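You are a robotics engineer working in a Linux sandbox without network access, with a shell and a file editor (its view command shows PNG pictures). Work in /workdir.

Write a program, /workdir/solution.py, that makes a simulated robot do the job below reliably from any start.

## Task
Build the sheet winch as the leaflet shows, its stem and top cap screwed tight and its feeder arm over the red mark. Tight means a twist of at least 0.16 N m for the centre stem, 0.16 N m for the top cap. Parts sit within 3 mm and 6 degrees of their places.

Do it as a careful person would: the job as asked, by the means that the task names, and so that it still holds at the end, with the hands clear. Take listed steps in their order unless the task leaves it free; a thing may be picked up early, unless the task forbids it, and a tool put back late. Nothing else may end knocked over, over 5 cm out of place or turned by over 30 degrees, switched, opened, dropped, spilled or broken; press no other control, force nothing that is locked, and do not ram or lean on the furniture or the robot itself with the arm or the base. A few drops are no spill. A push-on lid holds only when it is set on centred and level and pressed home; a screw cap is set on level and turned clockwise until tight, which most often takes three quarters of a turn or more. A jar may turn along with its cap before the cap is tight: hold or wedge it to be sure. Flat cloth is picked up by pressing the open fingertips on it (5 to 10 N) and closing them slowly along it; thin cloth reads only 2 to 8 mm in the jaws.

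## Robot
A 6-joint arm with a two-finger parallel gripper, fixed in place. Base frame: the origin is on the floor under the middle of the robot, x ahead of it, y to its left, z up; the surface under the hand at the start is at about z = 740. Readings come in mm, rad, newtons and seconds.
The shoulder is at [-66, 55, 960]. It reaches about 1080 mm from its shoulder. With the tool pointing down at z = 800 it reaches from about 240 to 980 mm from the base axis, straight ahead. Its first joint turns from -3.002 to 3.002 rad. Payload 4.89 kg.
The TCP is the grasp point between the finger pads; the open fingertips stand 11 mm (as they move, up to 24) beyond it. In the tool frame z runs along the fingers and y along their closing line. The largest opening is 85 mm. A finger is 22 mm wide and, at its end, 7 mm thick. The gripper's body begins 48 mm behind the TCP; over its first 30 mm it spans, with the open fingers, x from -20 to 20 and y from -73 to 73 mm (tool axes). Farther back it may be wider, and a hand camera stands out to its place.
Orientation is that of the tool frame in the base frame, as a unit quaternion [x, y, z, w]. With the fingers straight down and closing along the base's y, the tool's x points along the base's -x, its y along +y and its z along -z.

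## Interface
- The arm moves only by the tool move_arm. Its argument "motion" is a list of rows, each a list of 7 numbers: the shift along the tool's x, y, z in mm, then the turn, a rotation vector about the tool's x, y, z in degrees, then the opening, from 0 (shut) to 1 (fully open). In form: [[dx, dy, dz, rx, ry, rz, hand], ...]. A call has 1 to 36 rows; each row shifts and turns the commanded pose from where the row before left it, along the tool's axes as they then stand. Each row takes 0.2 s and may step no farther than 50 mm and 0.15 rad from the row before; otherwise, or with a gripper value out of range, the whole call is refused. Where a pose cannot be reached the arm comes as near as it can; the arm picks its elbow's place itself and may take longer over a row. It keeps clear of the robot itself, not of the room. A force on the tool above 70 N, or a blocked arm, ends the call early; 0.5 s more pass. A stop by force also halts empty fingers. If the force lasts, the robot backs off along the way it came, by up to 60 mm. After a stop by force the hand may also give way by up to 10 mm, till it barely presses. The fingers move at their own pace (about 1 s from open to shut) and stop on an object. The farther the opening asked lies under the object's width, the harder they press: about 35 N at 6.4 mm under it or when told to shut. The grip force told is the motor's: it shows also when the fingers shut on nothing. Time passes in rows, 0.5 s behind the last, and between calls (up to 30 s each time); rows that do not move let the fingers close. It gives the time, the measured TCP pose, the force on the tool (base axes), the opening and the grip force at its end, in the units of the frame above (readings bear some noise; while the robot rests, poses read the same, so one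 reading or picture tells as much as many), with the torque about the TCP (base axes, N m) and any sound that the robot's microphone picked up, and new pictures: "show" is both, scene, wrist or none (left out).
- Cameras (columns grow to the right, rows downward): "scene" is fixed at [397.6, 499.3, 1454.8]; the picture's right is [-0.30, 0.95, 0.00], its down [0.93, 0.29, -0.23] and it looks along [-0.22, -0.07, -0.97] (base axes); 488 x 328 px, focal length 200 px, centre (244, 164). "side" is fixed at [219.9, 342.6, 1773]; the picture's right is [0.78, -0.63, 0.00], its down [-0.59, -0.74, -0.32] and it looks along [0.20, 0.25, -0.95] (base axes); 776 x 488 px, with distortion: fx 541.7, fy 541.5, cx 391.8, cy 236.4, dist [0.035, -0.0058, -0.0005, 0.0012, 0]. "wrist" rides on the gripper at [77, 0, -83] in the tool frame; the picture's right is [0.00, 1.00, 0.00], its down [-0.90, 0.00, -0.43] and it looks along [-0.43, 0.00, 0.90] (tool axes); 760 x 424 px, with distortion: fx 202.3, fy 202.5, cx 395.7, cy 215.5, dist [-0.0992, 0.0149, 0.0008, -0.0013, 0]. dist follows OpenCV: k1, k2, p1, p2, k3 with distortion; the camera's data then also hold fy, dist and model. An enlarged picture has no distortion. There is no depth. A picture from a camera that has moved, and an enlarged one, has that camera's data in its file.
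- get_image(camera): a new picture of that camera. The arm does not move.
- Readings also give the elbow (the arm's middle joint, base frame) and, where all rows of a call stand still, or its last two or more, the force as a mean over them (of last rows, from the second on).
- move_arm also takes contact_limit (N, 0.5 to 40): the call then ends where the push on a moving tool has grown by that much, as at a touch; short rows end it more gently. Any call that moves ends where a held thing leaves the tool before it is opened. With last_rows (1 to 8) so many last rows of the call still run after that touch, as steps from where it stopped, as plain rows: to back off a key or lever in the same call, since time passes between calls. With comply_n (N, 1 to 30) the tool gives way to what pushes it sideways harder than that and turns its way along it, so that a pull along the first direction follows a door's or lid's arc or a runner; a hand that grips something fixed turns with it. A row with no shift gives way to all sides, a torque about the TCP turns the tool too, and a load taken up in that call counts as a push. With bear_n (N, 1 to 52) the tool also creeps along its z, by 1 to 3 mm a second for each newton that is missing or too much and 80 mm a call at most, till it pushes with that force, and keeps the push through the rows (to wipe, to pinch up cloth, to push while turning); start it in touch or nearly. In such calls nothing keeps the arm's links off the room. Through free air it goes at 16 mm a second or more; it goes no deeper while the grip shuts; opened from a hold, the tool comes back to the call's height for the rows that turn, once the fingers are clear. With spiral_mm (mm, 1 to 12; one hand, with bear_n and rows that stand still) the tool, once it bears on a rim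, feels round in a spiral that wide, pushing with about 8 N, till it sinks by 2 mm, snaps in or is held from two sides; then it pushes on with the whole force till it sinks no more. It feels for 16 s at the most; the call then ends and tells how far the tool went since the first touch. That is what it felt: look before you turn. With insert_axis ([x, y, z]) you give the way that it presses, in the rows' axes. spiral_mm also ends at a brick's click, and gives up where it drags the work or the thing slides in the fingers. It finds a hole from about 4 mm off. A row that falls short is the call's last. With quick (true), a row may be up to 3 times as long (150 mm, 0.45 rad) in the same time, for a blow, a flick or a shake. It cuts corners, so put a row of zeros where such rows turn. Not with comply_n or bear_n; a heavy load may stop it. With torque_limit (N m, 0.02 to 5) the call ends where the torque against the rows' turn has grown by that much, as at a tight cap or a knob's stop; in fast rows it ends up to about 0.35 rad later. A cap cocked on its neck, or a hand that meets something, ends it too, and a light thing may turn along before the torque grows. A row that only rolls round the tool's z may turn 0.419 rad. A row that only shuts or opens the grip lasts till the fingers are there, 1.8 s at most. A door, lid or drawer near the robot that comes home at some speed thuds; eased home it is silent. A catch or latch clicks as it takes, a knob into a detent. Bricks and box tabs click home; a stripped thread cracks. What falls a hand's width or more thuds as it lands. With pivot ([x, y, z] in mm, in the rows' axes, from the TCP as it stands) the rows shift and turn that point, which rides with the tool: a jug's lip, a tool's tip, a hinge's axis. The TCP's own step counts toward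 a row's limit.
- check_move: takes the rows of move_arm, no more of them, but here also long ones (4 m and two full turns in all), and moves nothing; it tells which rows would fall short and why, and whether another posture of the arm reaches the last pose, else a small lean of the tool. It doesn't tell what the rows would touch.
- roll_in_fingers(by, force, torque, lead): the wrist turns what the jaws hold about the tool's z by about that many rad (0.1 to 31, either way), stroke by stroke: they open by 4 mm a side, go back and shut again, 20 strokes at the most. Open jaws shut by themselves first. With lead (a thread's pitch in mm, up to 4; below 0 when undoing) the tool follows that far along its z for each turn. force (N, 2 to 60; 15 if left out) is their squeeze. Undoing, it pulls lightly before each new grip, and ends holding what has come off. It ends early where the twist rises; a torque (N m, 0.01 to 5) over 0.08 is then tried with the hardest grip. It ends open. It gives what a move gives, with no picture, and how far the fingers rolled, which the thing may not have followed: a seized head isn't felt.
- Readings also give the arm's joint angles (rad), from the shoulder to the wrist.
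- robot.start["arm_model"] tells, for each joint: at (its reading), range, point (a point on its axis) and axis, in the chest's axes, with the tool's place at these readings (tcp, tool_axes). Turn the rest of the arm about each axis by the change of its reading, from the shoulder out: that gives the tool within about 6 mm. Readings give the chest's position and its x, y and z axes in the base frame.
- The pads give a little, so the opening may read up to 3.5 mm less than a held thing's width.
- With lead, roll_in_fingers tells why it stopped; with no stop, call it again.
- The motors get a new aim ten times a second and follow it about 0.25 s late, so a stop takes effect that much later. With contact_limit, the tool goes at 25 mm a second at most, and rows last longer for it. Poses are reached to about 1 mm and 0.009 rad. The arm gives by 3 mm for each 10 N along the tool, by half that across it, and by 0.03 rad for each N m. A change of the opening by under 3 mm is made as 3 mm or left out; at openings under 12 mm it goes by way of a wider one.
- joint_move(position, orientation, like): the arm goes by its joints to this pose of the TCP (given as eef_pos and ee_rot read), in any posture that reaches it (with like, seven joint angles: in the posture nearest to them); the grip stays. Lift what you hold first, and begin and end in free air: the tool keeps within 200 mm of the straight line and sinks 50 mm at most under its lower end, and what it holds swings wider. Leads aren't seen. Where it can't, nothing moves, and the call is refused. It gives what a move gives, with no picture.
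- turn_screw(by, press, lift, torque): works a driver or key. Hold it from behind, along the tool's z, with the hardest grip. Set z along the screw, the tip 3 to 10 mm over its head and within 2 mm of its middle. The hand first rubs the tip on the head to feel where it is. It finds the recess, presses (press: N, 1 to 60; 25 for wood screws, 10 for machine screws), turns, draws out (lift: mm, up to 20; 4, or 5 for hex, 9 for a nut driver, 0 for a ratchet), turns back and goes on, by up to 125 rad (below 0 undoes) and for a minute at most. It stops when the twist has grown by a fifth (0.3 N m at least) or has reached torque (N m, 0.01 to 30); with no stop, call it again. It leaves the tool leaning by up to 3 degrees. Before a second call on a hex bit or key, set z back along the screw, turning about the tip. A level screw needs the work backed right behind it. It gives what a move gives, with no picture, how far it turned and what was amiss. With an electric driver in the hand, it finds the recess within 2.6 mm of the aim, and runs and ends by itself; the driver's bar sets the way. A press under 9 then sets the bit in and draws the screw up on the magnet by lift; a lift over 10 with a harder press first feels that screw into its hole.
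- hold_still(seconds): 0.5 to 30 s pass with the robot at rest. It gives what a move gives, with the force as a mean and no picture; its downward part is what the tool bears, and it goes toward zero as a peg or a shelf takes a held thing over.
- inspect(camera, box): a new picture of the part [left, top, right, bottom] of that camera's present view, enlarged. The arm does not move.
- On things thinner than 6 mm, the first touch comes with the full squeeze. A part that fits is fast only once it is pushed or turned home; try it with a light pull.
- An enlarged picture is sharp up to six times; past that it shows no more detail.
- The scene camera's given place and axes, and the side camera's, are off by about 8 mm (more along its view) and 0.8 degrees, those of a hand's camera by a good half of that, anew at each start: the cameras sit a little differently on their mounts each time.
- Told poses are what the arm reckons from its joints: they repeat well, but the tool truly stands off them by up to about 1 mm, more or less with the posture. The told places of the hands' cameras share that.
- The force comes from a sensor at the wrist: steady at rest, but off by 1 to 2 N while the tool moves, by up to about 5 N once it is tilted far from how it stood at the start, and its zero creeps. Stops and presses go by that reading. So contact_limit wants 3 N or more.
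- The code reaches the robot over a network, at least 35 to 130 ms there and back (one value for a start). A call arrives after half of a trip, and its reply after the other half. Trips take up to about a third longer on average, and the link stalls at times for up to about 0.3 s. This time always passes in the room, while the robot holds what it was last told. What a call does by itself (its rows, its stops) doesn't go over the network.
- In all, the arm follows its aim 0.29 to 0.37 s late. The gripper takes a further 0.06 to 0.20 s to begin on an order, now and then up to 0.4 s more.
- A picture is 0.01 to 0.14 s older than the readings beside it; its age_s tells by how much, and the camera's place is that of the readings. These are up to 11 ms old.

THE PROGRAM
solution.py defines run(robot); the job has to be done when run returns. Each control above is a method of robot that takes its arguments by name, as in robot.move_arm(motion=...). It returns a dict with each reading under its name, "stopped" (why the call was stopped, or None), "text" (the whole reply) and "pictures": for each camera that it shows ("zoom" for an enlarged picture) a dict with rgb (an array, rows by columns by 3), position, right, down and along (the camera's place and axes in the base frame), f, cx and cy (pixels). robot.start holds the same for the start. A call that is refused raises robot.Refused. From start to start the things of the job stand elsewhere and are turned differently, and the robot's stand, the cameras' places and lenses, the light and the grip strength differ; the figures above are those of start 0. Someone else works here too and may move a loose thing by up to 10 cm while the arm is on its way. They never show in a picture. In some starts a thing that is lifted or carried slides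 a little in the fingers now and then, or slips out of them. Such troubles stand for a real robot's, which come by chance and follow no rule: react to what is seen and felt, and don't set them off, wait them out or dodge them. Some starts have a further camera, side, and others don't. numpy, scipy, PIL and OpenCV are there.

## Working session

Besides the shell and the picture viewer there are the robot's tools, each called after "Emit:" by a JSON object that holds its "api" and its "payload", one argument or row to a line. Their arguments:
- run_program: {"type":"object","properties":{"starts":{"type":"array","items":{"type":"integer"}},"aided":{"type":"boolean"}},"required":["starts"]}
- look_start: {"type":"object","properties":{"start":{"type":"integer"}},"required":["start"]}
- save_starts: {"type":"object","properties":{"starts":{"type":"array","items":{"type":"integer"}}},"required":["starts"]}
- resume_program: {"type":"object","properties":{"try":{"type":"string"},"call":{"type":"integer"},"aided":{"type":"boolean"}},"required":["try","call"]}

Start 0 reads:
time: 0.0
eef_pos: [114.0, 457.4, 1087.7]
ee_rot: [0.0, 1.0, 0.001, 0.0]
ft_force: [0.0, 0.0, 0.0]
wrist_torque: [0.0, 0.0, 0.0]
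gripper_width: 85.2
grip_force: 0.1
joint angles: [1.159, -0.113, 0.0, 1.82, 1.707, 1.571, 1.159]
elbow: [34.0, -41.1, 1382.0]
chest position: [0.1, 0.1, 960.1]
chest axes: [[1.0, 0.0, 0.0], [0.0, 1.0, 0.0], [0.0, 0.0, 1.0]]
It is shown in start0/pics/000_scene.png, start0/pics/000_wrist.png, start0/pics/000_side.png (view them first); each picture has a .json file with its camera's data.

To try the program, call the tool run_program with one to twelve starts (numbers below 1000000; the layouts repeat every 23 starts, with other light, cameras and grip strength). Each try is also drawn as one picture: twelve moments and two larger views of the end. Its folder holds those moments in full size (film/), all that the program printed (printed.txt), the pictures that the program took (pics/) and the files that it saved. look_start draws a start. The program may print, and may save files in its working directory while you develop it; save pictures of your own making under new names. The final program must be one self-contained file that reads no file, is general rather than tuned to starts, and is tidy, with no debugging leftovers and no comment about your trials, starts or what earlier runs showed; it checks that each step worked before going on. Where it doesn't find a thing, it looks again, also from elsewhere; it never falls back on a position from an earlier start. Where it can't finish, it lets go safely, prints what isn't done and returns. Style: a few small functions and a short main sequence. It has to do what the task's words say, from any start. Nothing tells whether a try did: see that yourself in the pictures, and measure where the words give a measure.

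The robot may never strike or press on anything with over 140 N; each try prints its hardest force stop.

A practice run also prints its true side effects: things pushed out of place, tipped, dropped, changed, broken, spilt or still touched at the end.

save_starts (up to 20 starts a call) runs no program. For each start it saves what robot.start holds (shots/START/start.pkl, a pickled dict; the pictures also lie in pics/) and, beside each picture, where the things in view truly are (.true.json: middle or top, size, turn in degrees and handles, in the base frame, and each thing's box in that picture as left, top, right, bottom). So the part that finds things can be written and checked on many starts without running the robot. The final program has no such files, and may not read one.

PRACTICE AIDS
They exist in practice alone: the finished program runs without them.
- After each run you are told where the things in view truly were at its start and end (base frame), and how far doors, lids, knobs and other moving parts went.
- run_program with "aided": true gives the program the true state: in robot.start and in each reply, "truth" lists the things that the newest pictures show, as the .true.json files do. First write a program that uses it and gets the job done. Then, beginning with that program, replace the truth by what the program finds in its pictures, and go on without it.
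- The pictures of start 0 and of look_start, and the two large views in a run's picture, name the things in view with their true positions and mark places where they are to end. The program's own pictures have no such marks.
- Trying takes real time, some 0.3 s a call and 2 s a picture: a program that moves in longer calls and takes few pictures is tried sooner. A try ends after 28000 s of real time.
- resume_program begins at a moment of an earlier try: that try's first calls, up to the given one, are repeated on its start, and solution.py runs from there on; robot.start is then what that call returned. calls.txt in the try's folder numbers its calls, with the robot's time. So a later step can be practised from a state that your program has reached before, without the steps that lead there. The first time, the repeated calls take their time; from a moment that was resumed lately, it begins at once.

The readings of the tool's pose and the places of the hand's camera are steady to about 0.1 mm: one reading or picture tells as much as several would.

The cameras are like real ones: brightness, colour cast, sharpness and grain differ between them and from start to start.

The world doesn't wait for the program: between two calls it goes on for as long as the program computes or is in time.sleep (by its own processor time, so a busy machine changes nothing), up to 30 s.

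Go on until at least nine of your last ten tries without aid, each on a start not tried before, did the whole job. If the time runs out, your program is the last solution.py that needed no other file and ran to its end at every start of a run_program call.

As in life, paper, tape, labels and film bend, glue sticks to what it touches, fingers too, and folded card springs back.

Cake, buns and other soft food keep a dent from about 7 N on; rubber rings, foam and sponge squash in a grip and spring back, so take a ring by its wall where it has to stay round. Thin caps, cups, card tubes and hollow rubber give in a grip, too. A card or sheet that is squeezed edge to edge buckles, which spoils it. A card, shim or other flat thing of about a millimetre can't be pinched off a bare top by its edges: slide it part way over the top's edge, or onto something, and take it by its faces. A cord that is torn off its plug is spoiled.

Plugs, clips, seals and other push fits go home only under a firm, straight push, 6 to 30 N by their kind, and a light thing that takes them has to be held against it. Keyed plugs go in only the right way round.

```bash
cd /workdir; ls -laR . | head -50; cat start0/pics/*.json
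```

```text
.:
total 16
drwxr-xr-x  4 agent agent 4096 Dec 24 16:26 .
drwxr-xr-x 22 root  root  4096 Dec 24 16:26 ..
drwxr-xr-x  2 agent agent 4096 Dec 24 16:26 pics
drwxr-xr-x  3 agent agent 4096 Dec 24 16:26 start0

./pics:
total 8
drwxr-xr-x 2 agent agent 4096 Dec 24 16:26 .
drwxr-xr-x 4 agent agent 4096 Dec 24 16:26 ..

./start0:
total 12
drwxr-xr-x 3 agent agent 4096 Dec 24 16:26 .
drwxr-xr-x 4 agent agent 4096 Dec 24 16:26 ..
drwxr-xr-x 2 agent agent 4096 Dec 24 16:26 pics

./start0/pics:
total 1296
drwxr-xr-x 2 agent agent   4096 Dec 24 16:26 .
drwxr-xr-x 3 agent agent   4096 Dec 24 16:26 ..
-rw-r--r-- 1 agent agent    196 Jan  1  1970 000_scene.json
-rw-r--r-- 1 agent agent 250564 Jan  1  1970 000_scene.png
-rw-r--r-- 1 agent agent    273 Jan  1  1970 000_side.json
-rw-r--r-- 1 agent agent 546750 Jan  1  1970 000_side.png
-rw-r--r-- 1 agent agent    270 Jan  1  1970 000_wrist.json
-rw-r--r-- 1 agent agent 501531 Jan  1  1970 000_wrist.png
{"position": [397.6, 499.3, 1454.8], "right": [-0.2972, 0.9548, 0.0], "down": [0.9287, 0.2891, -0.2324], "along": [-0.2219, -0.0691, -0.9726], "f": 200.0, "cx": 244.0, "cy": 164.0, "age_s": 0.103}{"position": [219.9, 342.6, 1773.0], "right": [0.7795, -0.6264, 0.0], "down": [-0.5934, -0.7386, -0.3199], "along": [0.2004, 0.2494, -0.9474], "f": 541.7, "cx": 391.8, "cy": 236.4, "fy": 541.5, "dist": [0.035, -0.0058, -0.0005, 0.0012, 0], "model": "radial", "age_s": 0.08}{"position": [37.0, 457.9, 1171.0], "right": [0.0016, 1.0, 0.0012], "down": [0.9029, -0.002, 0.4298], "along": [0.4298, 0.0004, -0.9029], "f": 202.3, "cx": 395.7, "cy": 215.5, "fy": 202.5, "dist": [-0.0992, 0.0149, 0.0008, -0.0013, 0], "model": "radial", "age_s": 0.088}
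```

View /workdir/start0/pics/000_scene.png

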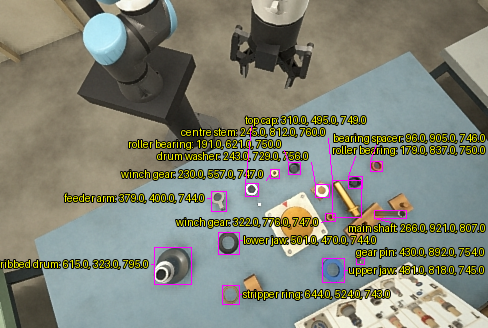

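View /workdir/start0/pics/000_wrist.png

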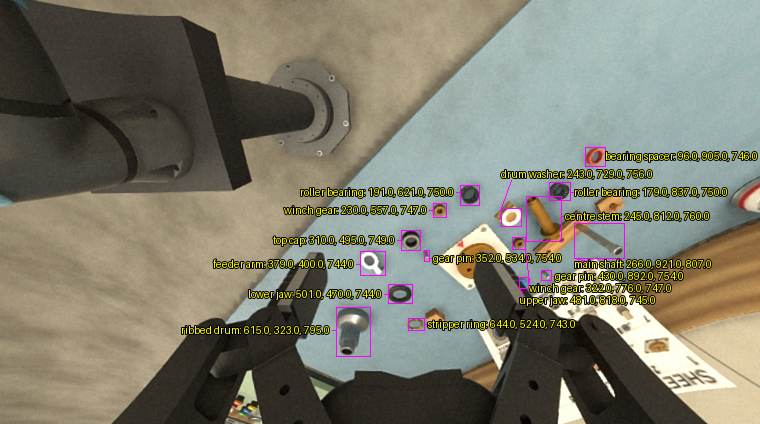

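View /workdir/start0/pics/000_side.png

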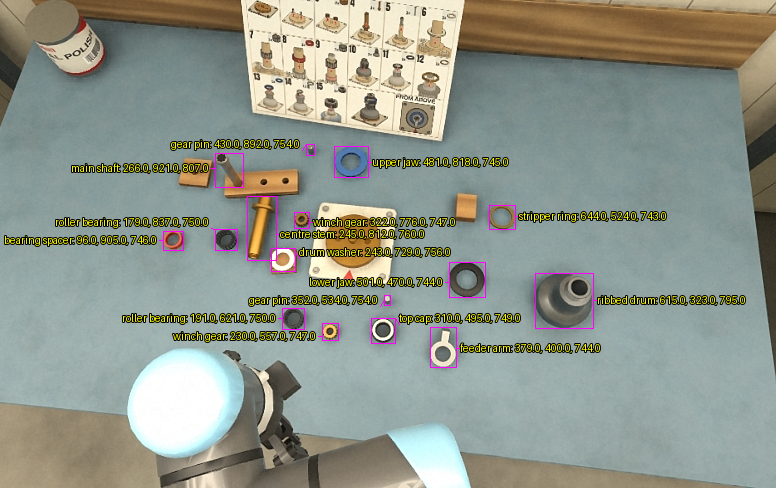

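Emit:
{"api": "save_starts", "payload": {
  "starts": [0,1,2,3,4,5,6,7,8,9,10,11]
}}

```text
shots/0: start.pkl, pics/000_scene.true.json, pics/000_wrist.true.json, pics/000_side.true.json
shots/1: start.pkl, pics/000_scene.true.json, pics/000_wrist.true.json, pics/000_side.true.json
shots/2: start.pkl, pics/000_scene.true.json, pics/000_wrist.true.json, pics/000_side.true.json
shots/3: start.pkl, pics/000_scene.true.json, pics/000_wrist.true.json, pics/000_side.true.json
shots/4: start.pkl, pics/000_scene.true.json, pics/000_wrist.true.json, pics/000_side.true.json
shots/5: start.pkl, pics/000_scene.true.json, pics/000_wrist.true.json, pics/000_side.true.json
shots/6: start.pkl, pics/000_scene.true.json, pics/000_wrist.true.json, pics/000_side.true.json
shots/7: start.pkl, pics/000_scene.true.json, pics/000_wrist.true.json, pics/000_side.true.json
shots/8: start.pkl, pics/000_scene.true.json, pics/000_wrist.true.json, pics/000_side.true.json
shots/9: start.pkl, pics/000_scene.true.json, pics/000_wrist.true.json, pics/000_side.true.json
shots/10: start.pkl, pics/000_scene.true.json, pics/000_wrist.true.json, pics/000_side.true.json
shots/11: start.pkl, pics/000_scene.true.json, pics/000_wrist.true.json, pics/000_side.true.json
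```

```bash
cd /workdir; nproc; free -g; python3 -V; python3 -c "import cv2, scipy, numpy; print(cv2.__version__, scipy.__version__, numpy.__version__)"; pip list 2>/dev/null; which gcc g++
```

```text
2
               total        used        free      shared  buff/cache   available
Mem:               3           0           3           0           0           3
Swap:              0           0           0
Python 3.13.15
4.12.0 1.16.1 2.3.5which: no gcc in (/usr/local/sbin:/usr/local/bin:/usr/sbin:/usr/bin:/sbin:/bin)
which: no g++ in (/usr/local/sbin:/usr/local/bin:/usr/sbin:/usr/bin:/sbin:/bin)
```

```bash
cd /workdir; ls -R shots/0; cat shots/0/pics/000_side.true.json; echo; python3 -c "
import pickle
s=pickle.load(open('shots/0/start.pkl','rb'))
for k,v in s.items():
    if k=='pictures':
        for c,p in v.items(): print(c,{a:(b if a!='rgb' else b.shape) for a,b in p.items()})
    else: print(k,v)
"
```

```text
shots/0:
pics
start.pkl

shots/0/pics:
000_scene.json
000_scene.png
000_scene.true.json
000_side.json
000_side.png
000_side.true.json
000_wrist.json
000_wrist.png
000_wrist.true.json
{"time_s": 0.0, "things": [{"name": "gear pin", "centre": [430.0, 892.0, 754.0], "size": [12.0, 12.0, 29.0], "yaw": -103.0, "tilt": 0, "foot_top_z": [740.0, 769.0], "box": [306, 144, 314, 155]}, {"name": "winch gear", "centre": [230.0, 557.0, 747.0], "size": [29.0, 29.0, 14.0], "yaw": -134.0, "tilt": 0, "foot_top_z": [740.0, 754.0], "box": [322, 323, 338, 340]}, {"name": "gear pin", "centre": [352.0, 534.0, 754.0], "size": [12.0, 12.0, 29.0], "yaw": 144.0, "tilt": 0, "foot_top_z": [740.0, 769.0], "box": [384, 295, 390, 305]}, {"name": "winch gear", "centre": [322.0, 776.0, 747.0], "size": [29.0, 29.0, 14.0], "yaw": -45.0, "tilt": 0, "foot_top_z": [740.0, 754.0], "box": [294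, 212, 309, 228]}, {"name": "main shaft", "centre": [266.0, 921.0, 807.0], "size": [23.0, 22.0, 127.0], "yaw": -36.0, "tilt": 0, "foot_top_z": [744.0, 871.0], "box": [215, 153, 243, 187]}, {"name": "drum washer", "centre": [243.0, 729.0, 756.0], "size": [47.0, 47.0, 4.0], "yaw": -36.0, "tilt": 0, "foot_top_z": [754.0, 758.0], "box": [271, 248, 295, 271]}, {"name": "roller bearing", "centre": [179.0, 837.0, 750.0], "size": [38.0, 38.0, 20.0], "yaw": -171.0, "tilt": 0, "foot_top_z": [740.0, 760.0], "box": [215, 229, 237, 250]}, {"name": "roller bearing", "centre": [191.0, 621.0, 750.0], "size": [38.0, 38.0, 20.0], "yaw": 74.0, "tilt": 0, "foot_top_z": [740.0, 760.0], "box": [282, 308, 304, 329]}, {"name": "bearing spacer", "centre": [96.0, 905.0, 746.0], "size": [36.0, 36.0, 12.0], "yaw": 125.0, "tilt": 0, "foot_top_z": [740.0, 752.0], "box": [163, 231, 183, 250]}, {"name": "ribbed drum", "centre": [615.0, 323.0, 795.0], "size": [104.0, 104.0, 110.0], "yaw": -33.0, "tilt": 0, "foot_top_z": [740.0, 850.0], "box": [535, 273, 593, 328]}, {"name": "lower jaw", "centre": [501.0, 470.0, 744.0], "size": [70.0, 70.0, 9.0], "yaw": -175.0, "tilt": 0, "foot_top_z": [740.0, 749.0], "box": [449, 262, 485, 297]}, {"name": "stripper ring", "centre": [644.0, 524.0, 743.0], "size": [52.0, 52.0, 6.0], "yaw": -140.0, "tilt": 0, "foot_top_z": [740.0, 746.0], "box": [489, 205, 515, 229]}, {"name": "upper jaw", "centre": [481.0, 818.0, 745.0], "size": [70.0, 70.0, 10.0], "yaw": -38.0, "tilt": 0, "foot_top_z": [740.0, 750.0], "box": [334, 146, 368, 177]}, {"name": "feeder arm", "centre": [379.0, 400.0, 744.0], "size": [48.0, 68.0, 28.0], "yaw": 132.0, "tilt": 19, "foot_top_z": [720.0, 768.0], "box": [430, 327, 456, 367]}, {"name": "centre stem", "centre": [245.0, 812.0, 760.0], "size": [48.0, 48.0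, 126.0], "yaw": 145.0, "tilt": 96, "foot_top_z": [721.0, 799.0], "box": [247, 196, 276, 260]}, {"name": "top cap", "centre": [310.0, 495.0, 749.0], "size": [44.0, 44.0, 19.0], "yaw": -178.0, "tilt": 0, "foot_top_z": [740.0, 759.0], "box": [371, 318, 395, 343]}]}
stopped None
text time: 0.0
eef_pos: [114.0, 457.4, 1087.7]
ee_rot: [0.0, 1.0, 0.001, 0.0]
ft_force: [0.0, 0.0, 0.0]
wrist_torque: [0.0, 0.0, 0.0]
gripper_width: 85.2
grip_force: 0.1
joint angles: [1.159, -0.113, 0.0, 1.82, 1.707, 1.571, 1.159]
elbow: [34.0, -41.1, 1382.0]
chest position: [0.1, 0.1, 960.1]
chest axes: [[1.0, 0.0, 0.0], [0.0, 1.0, 0.0], [0.0, 0.0, 1.0]]
time 0.0
eef_pos [114.0, 457.4, 1087.7]
ee_rot [0.0, 1.0, 0.001, 0.0]
ft_force [0.0, 0.0, 0.0]
wrist_torque [0.0, 0.0, 0.0]
gripper_width 85.2
grip_force 0.1
joint angles [1.159, -0.113, 0.0, 1.82, 1.707, 1.571, 1.159]
elbow [34.0, -41.1, 1382.0]
chest position [0.1, 0.1, 960.1]
chest axes [[1.0, 0.0, 0.0], [0.0, 1.0, 0.0], [0.0, 0.0, 1.0]]
scene {'position': array([ 397.6,  499.3, 1454.8]), 'right': array([-0.2972,  0.9548,  0.    ]), 'down': array([ 0.9287,  0.2891, -0.2324]), 'along': array([-0.2219, -0.0691, -0.9726]), 'f': 200.0, 'cx': 244.0, 'cy': 164.0, 'age_s': 0.103, 'rgb': (328, 488, 3)}
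wrist {'position': array([  37. ,  457.9, 1171. ]), 'right': array([0.0016, 1.    , 0.0012]), 'down': array([ 0.9029, -0.002 ,  0.4298]), 'along': array([ 4.298e-01,  4.000e-04, -9.029e-01]), 'f': 202.3, 'cx': 395.7, 'cy': 215.5, 'fy': 202.5, 'dist': array([-0.0992,  0.0149,  0.0008, -0.0013,  0.    ]), 'model': 'radial', 'age_s': 0.088, 'rgb': (424, 760, 3)}
side {'position': array([ 219.9,  342.6, 1773. ]), 'right': array([ 0.7795, -0.6264,  0.    ]), 'down': array([-0.5934, -0.7386, -0.3199]), 'along': array([ 0.2004,  0.2494, -0.9474]), 'f': 541.7, 'cx': 391.8, 'cy': 236.4, 'fy': 541.5, 'dist': array([ 0.035 , -0.0058, -0.0005,  0.0012,  0.    ]), 'model': 'radial', 'age_s': 0.08, 'rgb': (488, 776, 3)}
arm_model {'at': [1.15838, -0.1138, 0.0, 1.81985, 1.70746, 1.57115, 1.15855], 'range': [[-2.96706, 2.96706], [-1.65806, 1.95477], [0.0, 0.0], [0.03491, 2.86234], [-1.15192, 4.76475], [-2.96706, 2.96706], [-3.05433, 3.05433]], 'point': [[60.0, 0.0, 0.0], [-66.4, 55.3, 0.0], [-66.4, 55.3, 0.0], [34.2, -41.4, 422.3], [189.9, 314.4, 369.4], [73.6, 365.4, 369.4], [113.7, 457.1, 269.5]], 'axis': [[0.0, 0.0, 1.0], [-0.9162, 0.4008, 0.0], [0.0, 0.0, 0.0], [-0.9162, 0.4008, 0.0], [0.9162, -0.4008, 0.0], [-0.4008, -0.9162, -0.0014], [0.0009, 0.0012, -1.0]], 'slides': [False, False, False, False, False, False, False], 'tcp': [113.9, 457.3, 127.5], 'tool_axes': [[-1.0, 0.0002, -0.0009], [0.0002, 1.0, 0.0012], [0.0009, 0.0012, -1.0]]}
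```

```bash
cd /workdir; cat > solution.py <<'EOF'
import numpy as np
def run(robot):
    r = robot.inspect(camera="side", box=[240,0,470,145])
    print(r.keys()); print(r["text"]); print({k:(v if k!='rgb' else v.shape) for k,v in r["pictures"]["zoom"].items()})
    robot.inspect(camera="side", box=[240,0,360,70])
    robot.inspect(camera="side", box=[350,0,470,70])
    robot.inspect(camera="side", box=[240,60,360,140])
    robot.inspect(camera="side", box=[340,60,460,145])
    robot.inspect(camera="side", box=[160,135,320,280])
    robot.inspect(camera="side", box=[290,190,420,300])
    robot.inspect(camera="side", box=[270,280,470,380])
    robot.inspect(camera="side", box=[430,180,610,340])
    r = robot.inspect(camera="wrist", box=[430,220,530,300])
    print(r["text"]); print({k:(v if k!='rgb' else v.shape) for k,v in r["pictures"]["zoom"].items()})
    print(robot.start.get("truth"))
EOF
python3 - <<'EOF'
import cv2, numpy as np, glob
ims=[]
for i in range(12):
    im=cv2.imread(f'shots/{i}/pics/000_scene.png'); print(i, im.shape, sorted(x.split('/')[-1] for x in glob.glob(f'shots/{i}/pics/*.png')))
    ims.append(im)
cv2.imwrite('pics/m.png', np.vstack([np.hstack(ims[i*3:i*3+3]) for i in range(4)]))
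EOF
```

```text
0 (328, 488, 3) ['000_scene.png', '000_side.png', '000_wrist.png']
1 (328, 488, 3) ['000_scene.png', '000_side.png', '000_wrist.png']
2 (328, 488, 3) ['000_scene.png', '000_side.png', '000_wrist.png']
3 (328, 488, 3) ['000_scene.png', '000_side.png', '000_wrist.png']
4 (328, 488, 3) ['000_scene.png', '000_side.png', '000_wrist.png']
5 (328, 488, 3) ['000_scene.png', '000_side.png', '000_wrist.png']
6 (328, 488, 3) ['000_scene.png', '000_side.png', '000_wrist.png']
7 (328, 488, 3) ['000_scene.png', '000_side.png', '000_wrist.png']
8 (328, 488, 3) ['000_scene.png', '000_side.png', '000_wrist.png']
9 (328, 488, 3) ['000_scene.png', '000_side.png', '000_wrist.png']
10 (328, 488, 3) ['000_scene.png', '000_side.png', '000_wrist.png']
11 (328, 488, 3) ['000_scene.png', '000_side.png', '000_wrist.png']
```

Emit:
{"api": "run_program", "payload": {
  "starts": [0],
  "aided": true
}}

```text
start 0: the program ran to its end; ended at 1 s after 10 calls; force stops 0; side effects: none; picture: runs/002_start0/film.png
truly, at the start (base frame, mm): gear pin middle [430.0, 892.0, 754.0], turned -103.0 degrees; winch gear middle [230.0, 557.0, 747.0], turned -134.0 degrees; gear pin middle [352.0, 534.0, 754.0], turned 144.0 degrees; winch gear middle [322.0, 776.0, 747.0], turned -45.0 degrees; main shaft middle [266.0, 921.0, 807.0], turned -36.0 degrees; drum washer middle [243.0, 729.0, 756.0], turned -36.0 degrees; roller bearing middle [179.0, 837.0, 750.0], turned -171.0 degrees; roller bearing middle [191.0, 621.0, 750.0], turned 74.0 degrees; bearing spacer middle [96.0, 905.0, 746.0], turned 125.0 degrees; ribbed drum middle [615.0, 323.0, 795.0], turned -33.0 degrees; lower jaw middle [501.0, 470.0, 744.0], turned -175.0 degrees; stripper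 ring middle [644.0, 524.0, 743.0], turned -140.0 degrees; upper jaw middle [481.0, 818.0, 745.0], turned -38.0 degrees; feeder arm middle [379.0, 400.0, 744.0], turned 132.0 degrees; centre stem middle [245.0, 812.0, 760.0], turned 145.0 degrees; top cap middle [310.0, 495.0, 749.0], turned -178.0 degrees
truly, at the end (base frame, mm): gear pin middle [430.0, 892.0, 754.0], turned -103.0 degrees; winch gear middle [230.0, 557.0, 747.0], turned -134.0 degrees; gear pin middle [352.0, 534.0, 754.0], turned 144.0 degrees; winch gear middle [322.0, 776.0, 747.0], turned -45.0 degrees; main shaft middle [266.0, 921.0, 807.0], turned -36.0 degrees; drum washer middle [243.0, 729.0, 756.0], turned -36.0 degrees; roller bearing middle [179.0, 837.0, 750.0], turned -171.0 degrees; roller bearing middle [191.0, 621.0, 750.0], turned 74.0 degrees; bearing spacer middle [96.0, 905.0, 746.0], turned 125.0 degrees; ribbed drum middle [615.0, 323.0, 795.0], turned -33.0 degrees; lower jaw middle [501.0, 470.0, 744.0], turned -175.0 degrees; stripper ring middle [644.0, 524.0, 743.0], turned -140.0 degrees; upper jaw middle [481.0, 818.0, 745.0], turned -38.0 degrees; feeder arm middle [379.0, 400.0, 744.0], turned 132.0 degrees; centre stem middle [245.0, 812.0, 760.0], turned 145.0 degrees; top cap middle [310.0, 495.0, 749.0], turned -178.0 degrees
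  37. ,  457.9, 1171.1]), 'right': array([0.0016, 1.    , 0.0013]), 'down': array([ 0.9029, -0.0021,  0.4298]), 'along': array([ 4.298e-01,  5.000e-04, -9.029e-01]), 'f': 996.6, 'cx': -58.5, 'cy': -22.2, 'age_s': 0.081, 'rgb': (422, 760, 3)}
[{'name': 'gear pin', 'centre': [430.0, 892.0, 754.0], 'size': [12.0, 12.0, 29.0], 'yaw': -103.0, 'tilt': 0, 'foot_top_z': [740.0, 769.0]}, {'name': 'winch gear', 'centre': [230.0, 557.0, 747.0], 'size': [29.0, 29.0, 14.0], 'yaw': -134.0, 'tilt': 0, 'foot_top_z': [740.0, 754.0]}, {'name': 'gear pin', 'centre': [352.0, 534.0, 754.0], 'size': [12.0, 12.0, 29.0], 'yaw': 144.0, 'tilt': 0, 'foot_top_z': [740.0, 769.0]}, {'name': 'winch gear', 'centre': [322.0, 776.0, 747.0], 'size': [29.0, 29.0, 14.0], 'yaw': -45.0, 'tilt': 0, 'foot_top_z': [740.0, 754.0]}, {'name': 'main shaft', 'centre': [266.0, 921.0, 807.0], 'size': [23.0, 22.0, 127.0], 'yaw': -36.0, 'tilt': 0, 'foot_top_z': [744.0, 871.0]}, {'name': 'drum washer', 'centre': [243.0, 729.0, 756.0], 'size': [47.0, 47.0, 4.0], 'yaw': -36.0, 'tilt': 0, 'foot_top_z': [754.0, 758.0]}, {'name': 'roller bearing', 'centre': [179.0, 837.0, 750.0], 'size': [38.0, 38.0, 20.0], 'yaw': -171.0, 'tilt': 0, 'foot_top_z': [740.0, 760.0]}, {'name': 'roller bearing', 'centre': [191.0, 621.0, 750.0], 'size': [38.0, 38.0, 20.0], 'yaw': 74.0, 'tilt': 0, 'foot_top_z': [740.0, 760.0]}, {'name': 'bearing spacer', 'centre': [96.0, 905.0, 746.0], 'size': [36.0, 36.0, 12.0], 'yaw': 125.0, 'tilt': 0, 'foot_top_z': [740.0, 752.0]}, {'name': 'ribbed drum', 'centre': [615.0, 323.0, 795.0], 'size': [104.0, 104.0, 110.0], 'yaw': -33.0, 'tilt': 0, 'foot_top_z': [740.0, 850.0]}, {'name': 'lower jaw', 'centre': [501.0, 470.0, 744.0], 'size': [70.0, 70.0, 9.0], 'yaw': -175.0, 'tilt': 0, 'foot_top_z': [740.0, 749.0]}, {'name':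 'stripper ring', 'centre': [644.0, 524.0, 743.0], 'size': [52.0, 52.0, 6.0], 'yaw': -140.0, 'tilt': 0, 'foot_top_z': [740.0, 746.0]}, {'name': 'upper jaw', 'centre': [481.0, 818.0, 745.0], 'size': [70.0, 70.0, 10.0], 'yaw': -38.0, 'tilt': 0, 'foot_top_z': [740.0, 750.0]}, {'name': 'feeder arm', 'centre': [379.0, 400.0, 744.0], 'size': [48.0, 68.0, 28.0], 'yaw': 132.0, 'tilt': 19, 'foot_top_z': [720.0, 768.0]}, {'name': 'centre stem', 'centre': [245.0, 812.0, 760.0], 'size': [48.0, 48.0, 126.0], 'yaw': 145.0, 'tilt': 96, 'foot_top_z': [721.0, 799.0]}, {'name': 'top cap', 'centre': [310.0, 495.0, 749.0], 'size': [44.0, 44.0, 19.0], 'yaw': -178.0, 'tilt': 0, 'foot_top_z': [740.0, 759.0]}]
```

View /workdir/pics/m.png

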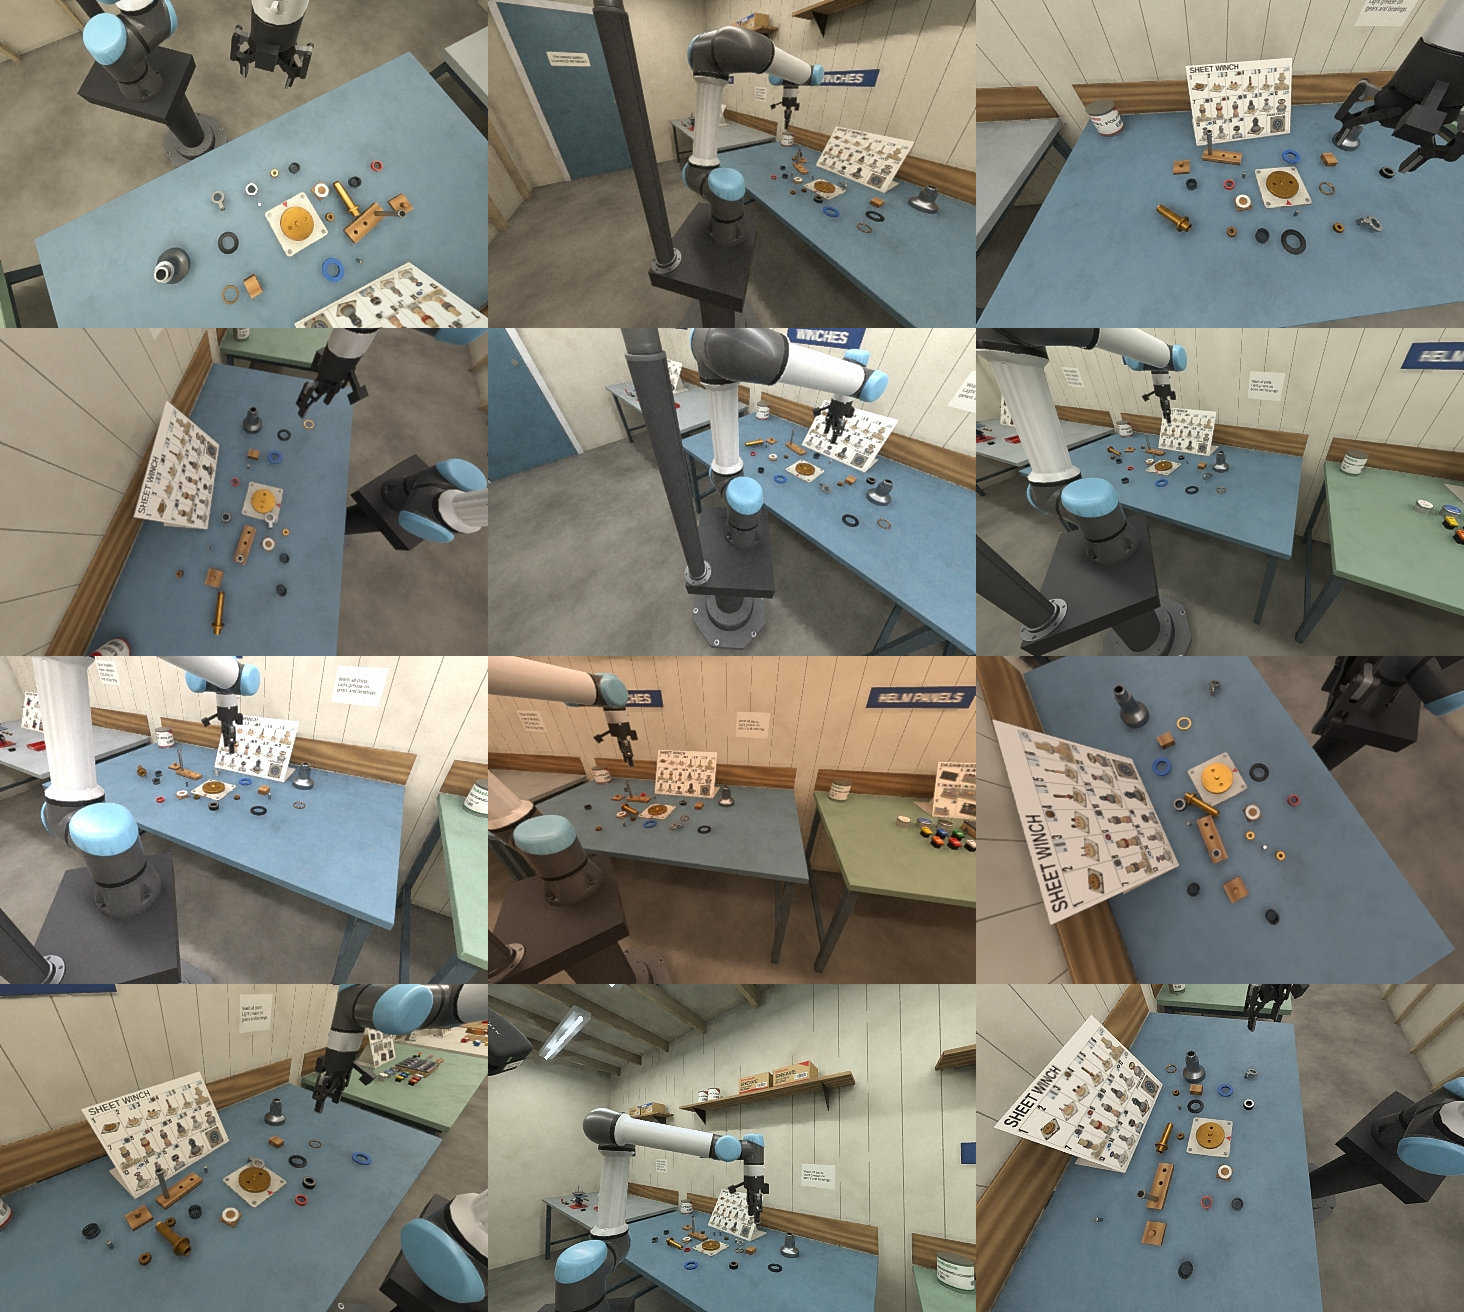

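```bash
cd /workdir; ls -R runs/002_start0 | head -60; cat runs/002_start0/calls.txt; head -c 2500 runs/002_start0/printed.txt
```

```text
runs/002_start0:
calls.txt
film
film.png
pics
printed.txt
solution.py

runs/002_start0/film:
00_0s.png
01_0s.png
02_0s.png
03_0s.png
04_0s.png
05_0s.png
06_1s.png
07_1s.png
08_1s.png
09_1s.png
10_1s.png
11_1s.png

runs/002_start0/pics:
000_scene.json
000_scene.png
000_side.json
000_side.png
000_wrist.json
000_wrist.png
001_zoom.json
001_zoom.png
002_zoom.json
002_zoom.png
003_zoom.json
003_zoom.png
004_zoom.json
004_zoom.png
005_zoom.json
005_zoom.png
006_zoom.json
006_zoom.png
007_zoom.json
007_zoom.png
008_zoom.json
008_zoom.png
009_zoom.json
009_zoom.png
010_zoom.json
010_zoom.png
1 0.1 s inspect
2 0.1 s inspect
3 0.2 s inspect
4 0.3 s inspect
5 0.4 s inspect
6 0.5 s inspect
7 0.6 s inspect
8 0.6 s inspect
9 0.7 s inspect
10 0.8 s inspect
dict_keys(['stopped', 'text', '3.38 times; it has an f, cx and cy of its own', 'truth', 'pictures'])
3.38 times; it has an f, cx and cy of its own
{'position': array([ 219.9,  342.6, 1773. ]), 'right': array([ 0.7795, -0.6264,  0.    ]), 'down': array([-0.5934, -0.7386, -0.3199]), 'along': array([ 0.2004,  0.2494, -0.9474]), 'f': 1832.7, 'cx': 512.0, 'cy': 795.1, 'age_s': 0.084, 'rgb': (487, 776, 3)}
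4.93 times; it has an f, cx and cy of its own
{'position': array([  37. ,  457.9, 1171.1]), 'right': array([0.0016, 1.    , 0.0013]), 'down': array([ 0.9029, -0.0021,  0.4298]), 'along': array([ 4.298e-01,  5.000e-04, -9.029e-01]), 'f': 996.6, 'cx': -58.5, 'cy': -22.2, 'age_s': 0.081, 'rgb': (422, 760, 3)}
[{'name': 'gear pin', 'centre': [430.0, 892.0, 754.0], 'size': [12.0, 12.0, 29.0], 'yaw': -103.0, 'tilt': 0, 'foot_top_z': [740.0, 769.0]}, {'name': 'winch gear', 'centre': [230.0, 557.0, 747.0], 'size': [29.0, 29.0, 14.0], 'yaw': -134.0, 'tilt': 0, 'foot_top_z': [740.0, 754.0]}, {'name': 'gear pin', 'centre': [352.0, 534.0, 754.0], 'size': [12.0, 12.0, 29.0], 'yaw': 144.0, 'tilt': 0, 'foot_top_z': [740.0, 769.0]}, {'name': 'winch gear', 'centre': [322.0, 776.0, 747.0], 'size': [29.0, 29.0, 14.0], 'yaw': -45.0, 'tilt': 0, 'foot_top_z': [740.0, 754.0]}, {'name': 'main shaft', 'centre': [266.0, 921.0, 807.0], 'size': [23.0, 22.0, 127.0], 'yaw': -36.0, 'tilt': 0, 'foot_top_z': [744.0, 871.0]}, {'name': 'drum washer', 'centre': [243.0, 729.0, 756.0], 'size': [47.0, 47.0, 4.0], 'yaw': -36.0, 'tilt': 0, 'foot_top_z': [754.0, 758.0]}, {'name': 'roller bearing', 'centre': [179.0, 837.0, 750.0], 'size': [38.0, 38.0, 20.0], 'yaw': -171.0, 'tilt': 0, 'foot_top_z': [740.0, 760.0]}, {'name': 'roller bearing', 'centre': [191.0, 621.0, 750.0], 'size': [38.0, 38.0, 20.0], 'yaw': 74.0, 'tilt': 0, 'foot_top_z': [740.0, 760.0]}, {'name': 'bearing spacer', 'centre': [96.0, 905.0, 746.0], 'size': [36.0, 36.0, 12.0], 'yaw': 125.0, 'tilt': 0, 'foot_top_z': [740.0, 752.0]}, {'name': 'ribbed drum', 'centre': [615.0, 323.0, 795.0], 'size': [104.0, 104.0, 110.0], 'yaw': -33.0, 'tilt': 0, 'foot_top_z': [740.0, 850.0]}, {'name': 'lower jaw', 'centre': [501.0, 470.0, 744.0], 'size': [70.0, 70.0, 9.0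], 'yaw': -175.0, 'tilt': 0, 'foot_top_z': [740.0, 749.0]}, {'name': 'stripper ring', 'centre': [644.0, 524.0, 743.0], 'size': [52.0, 52.0, 6.0], 'yaw': -140.0, 'tilt': 0, 'foot_top_z': [740.0, 746.0]}, {'name': 'upper jaw', 'centre': [481.0, 818.0, 745.0], 'size': [70.0, 70.0, 10.0], 'yaw': -
```

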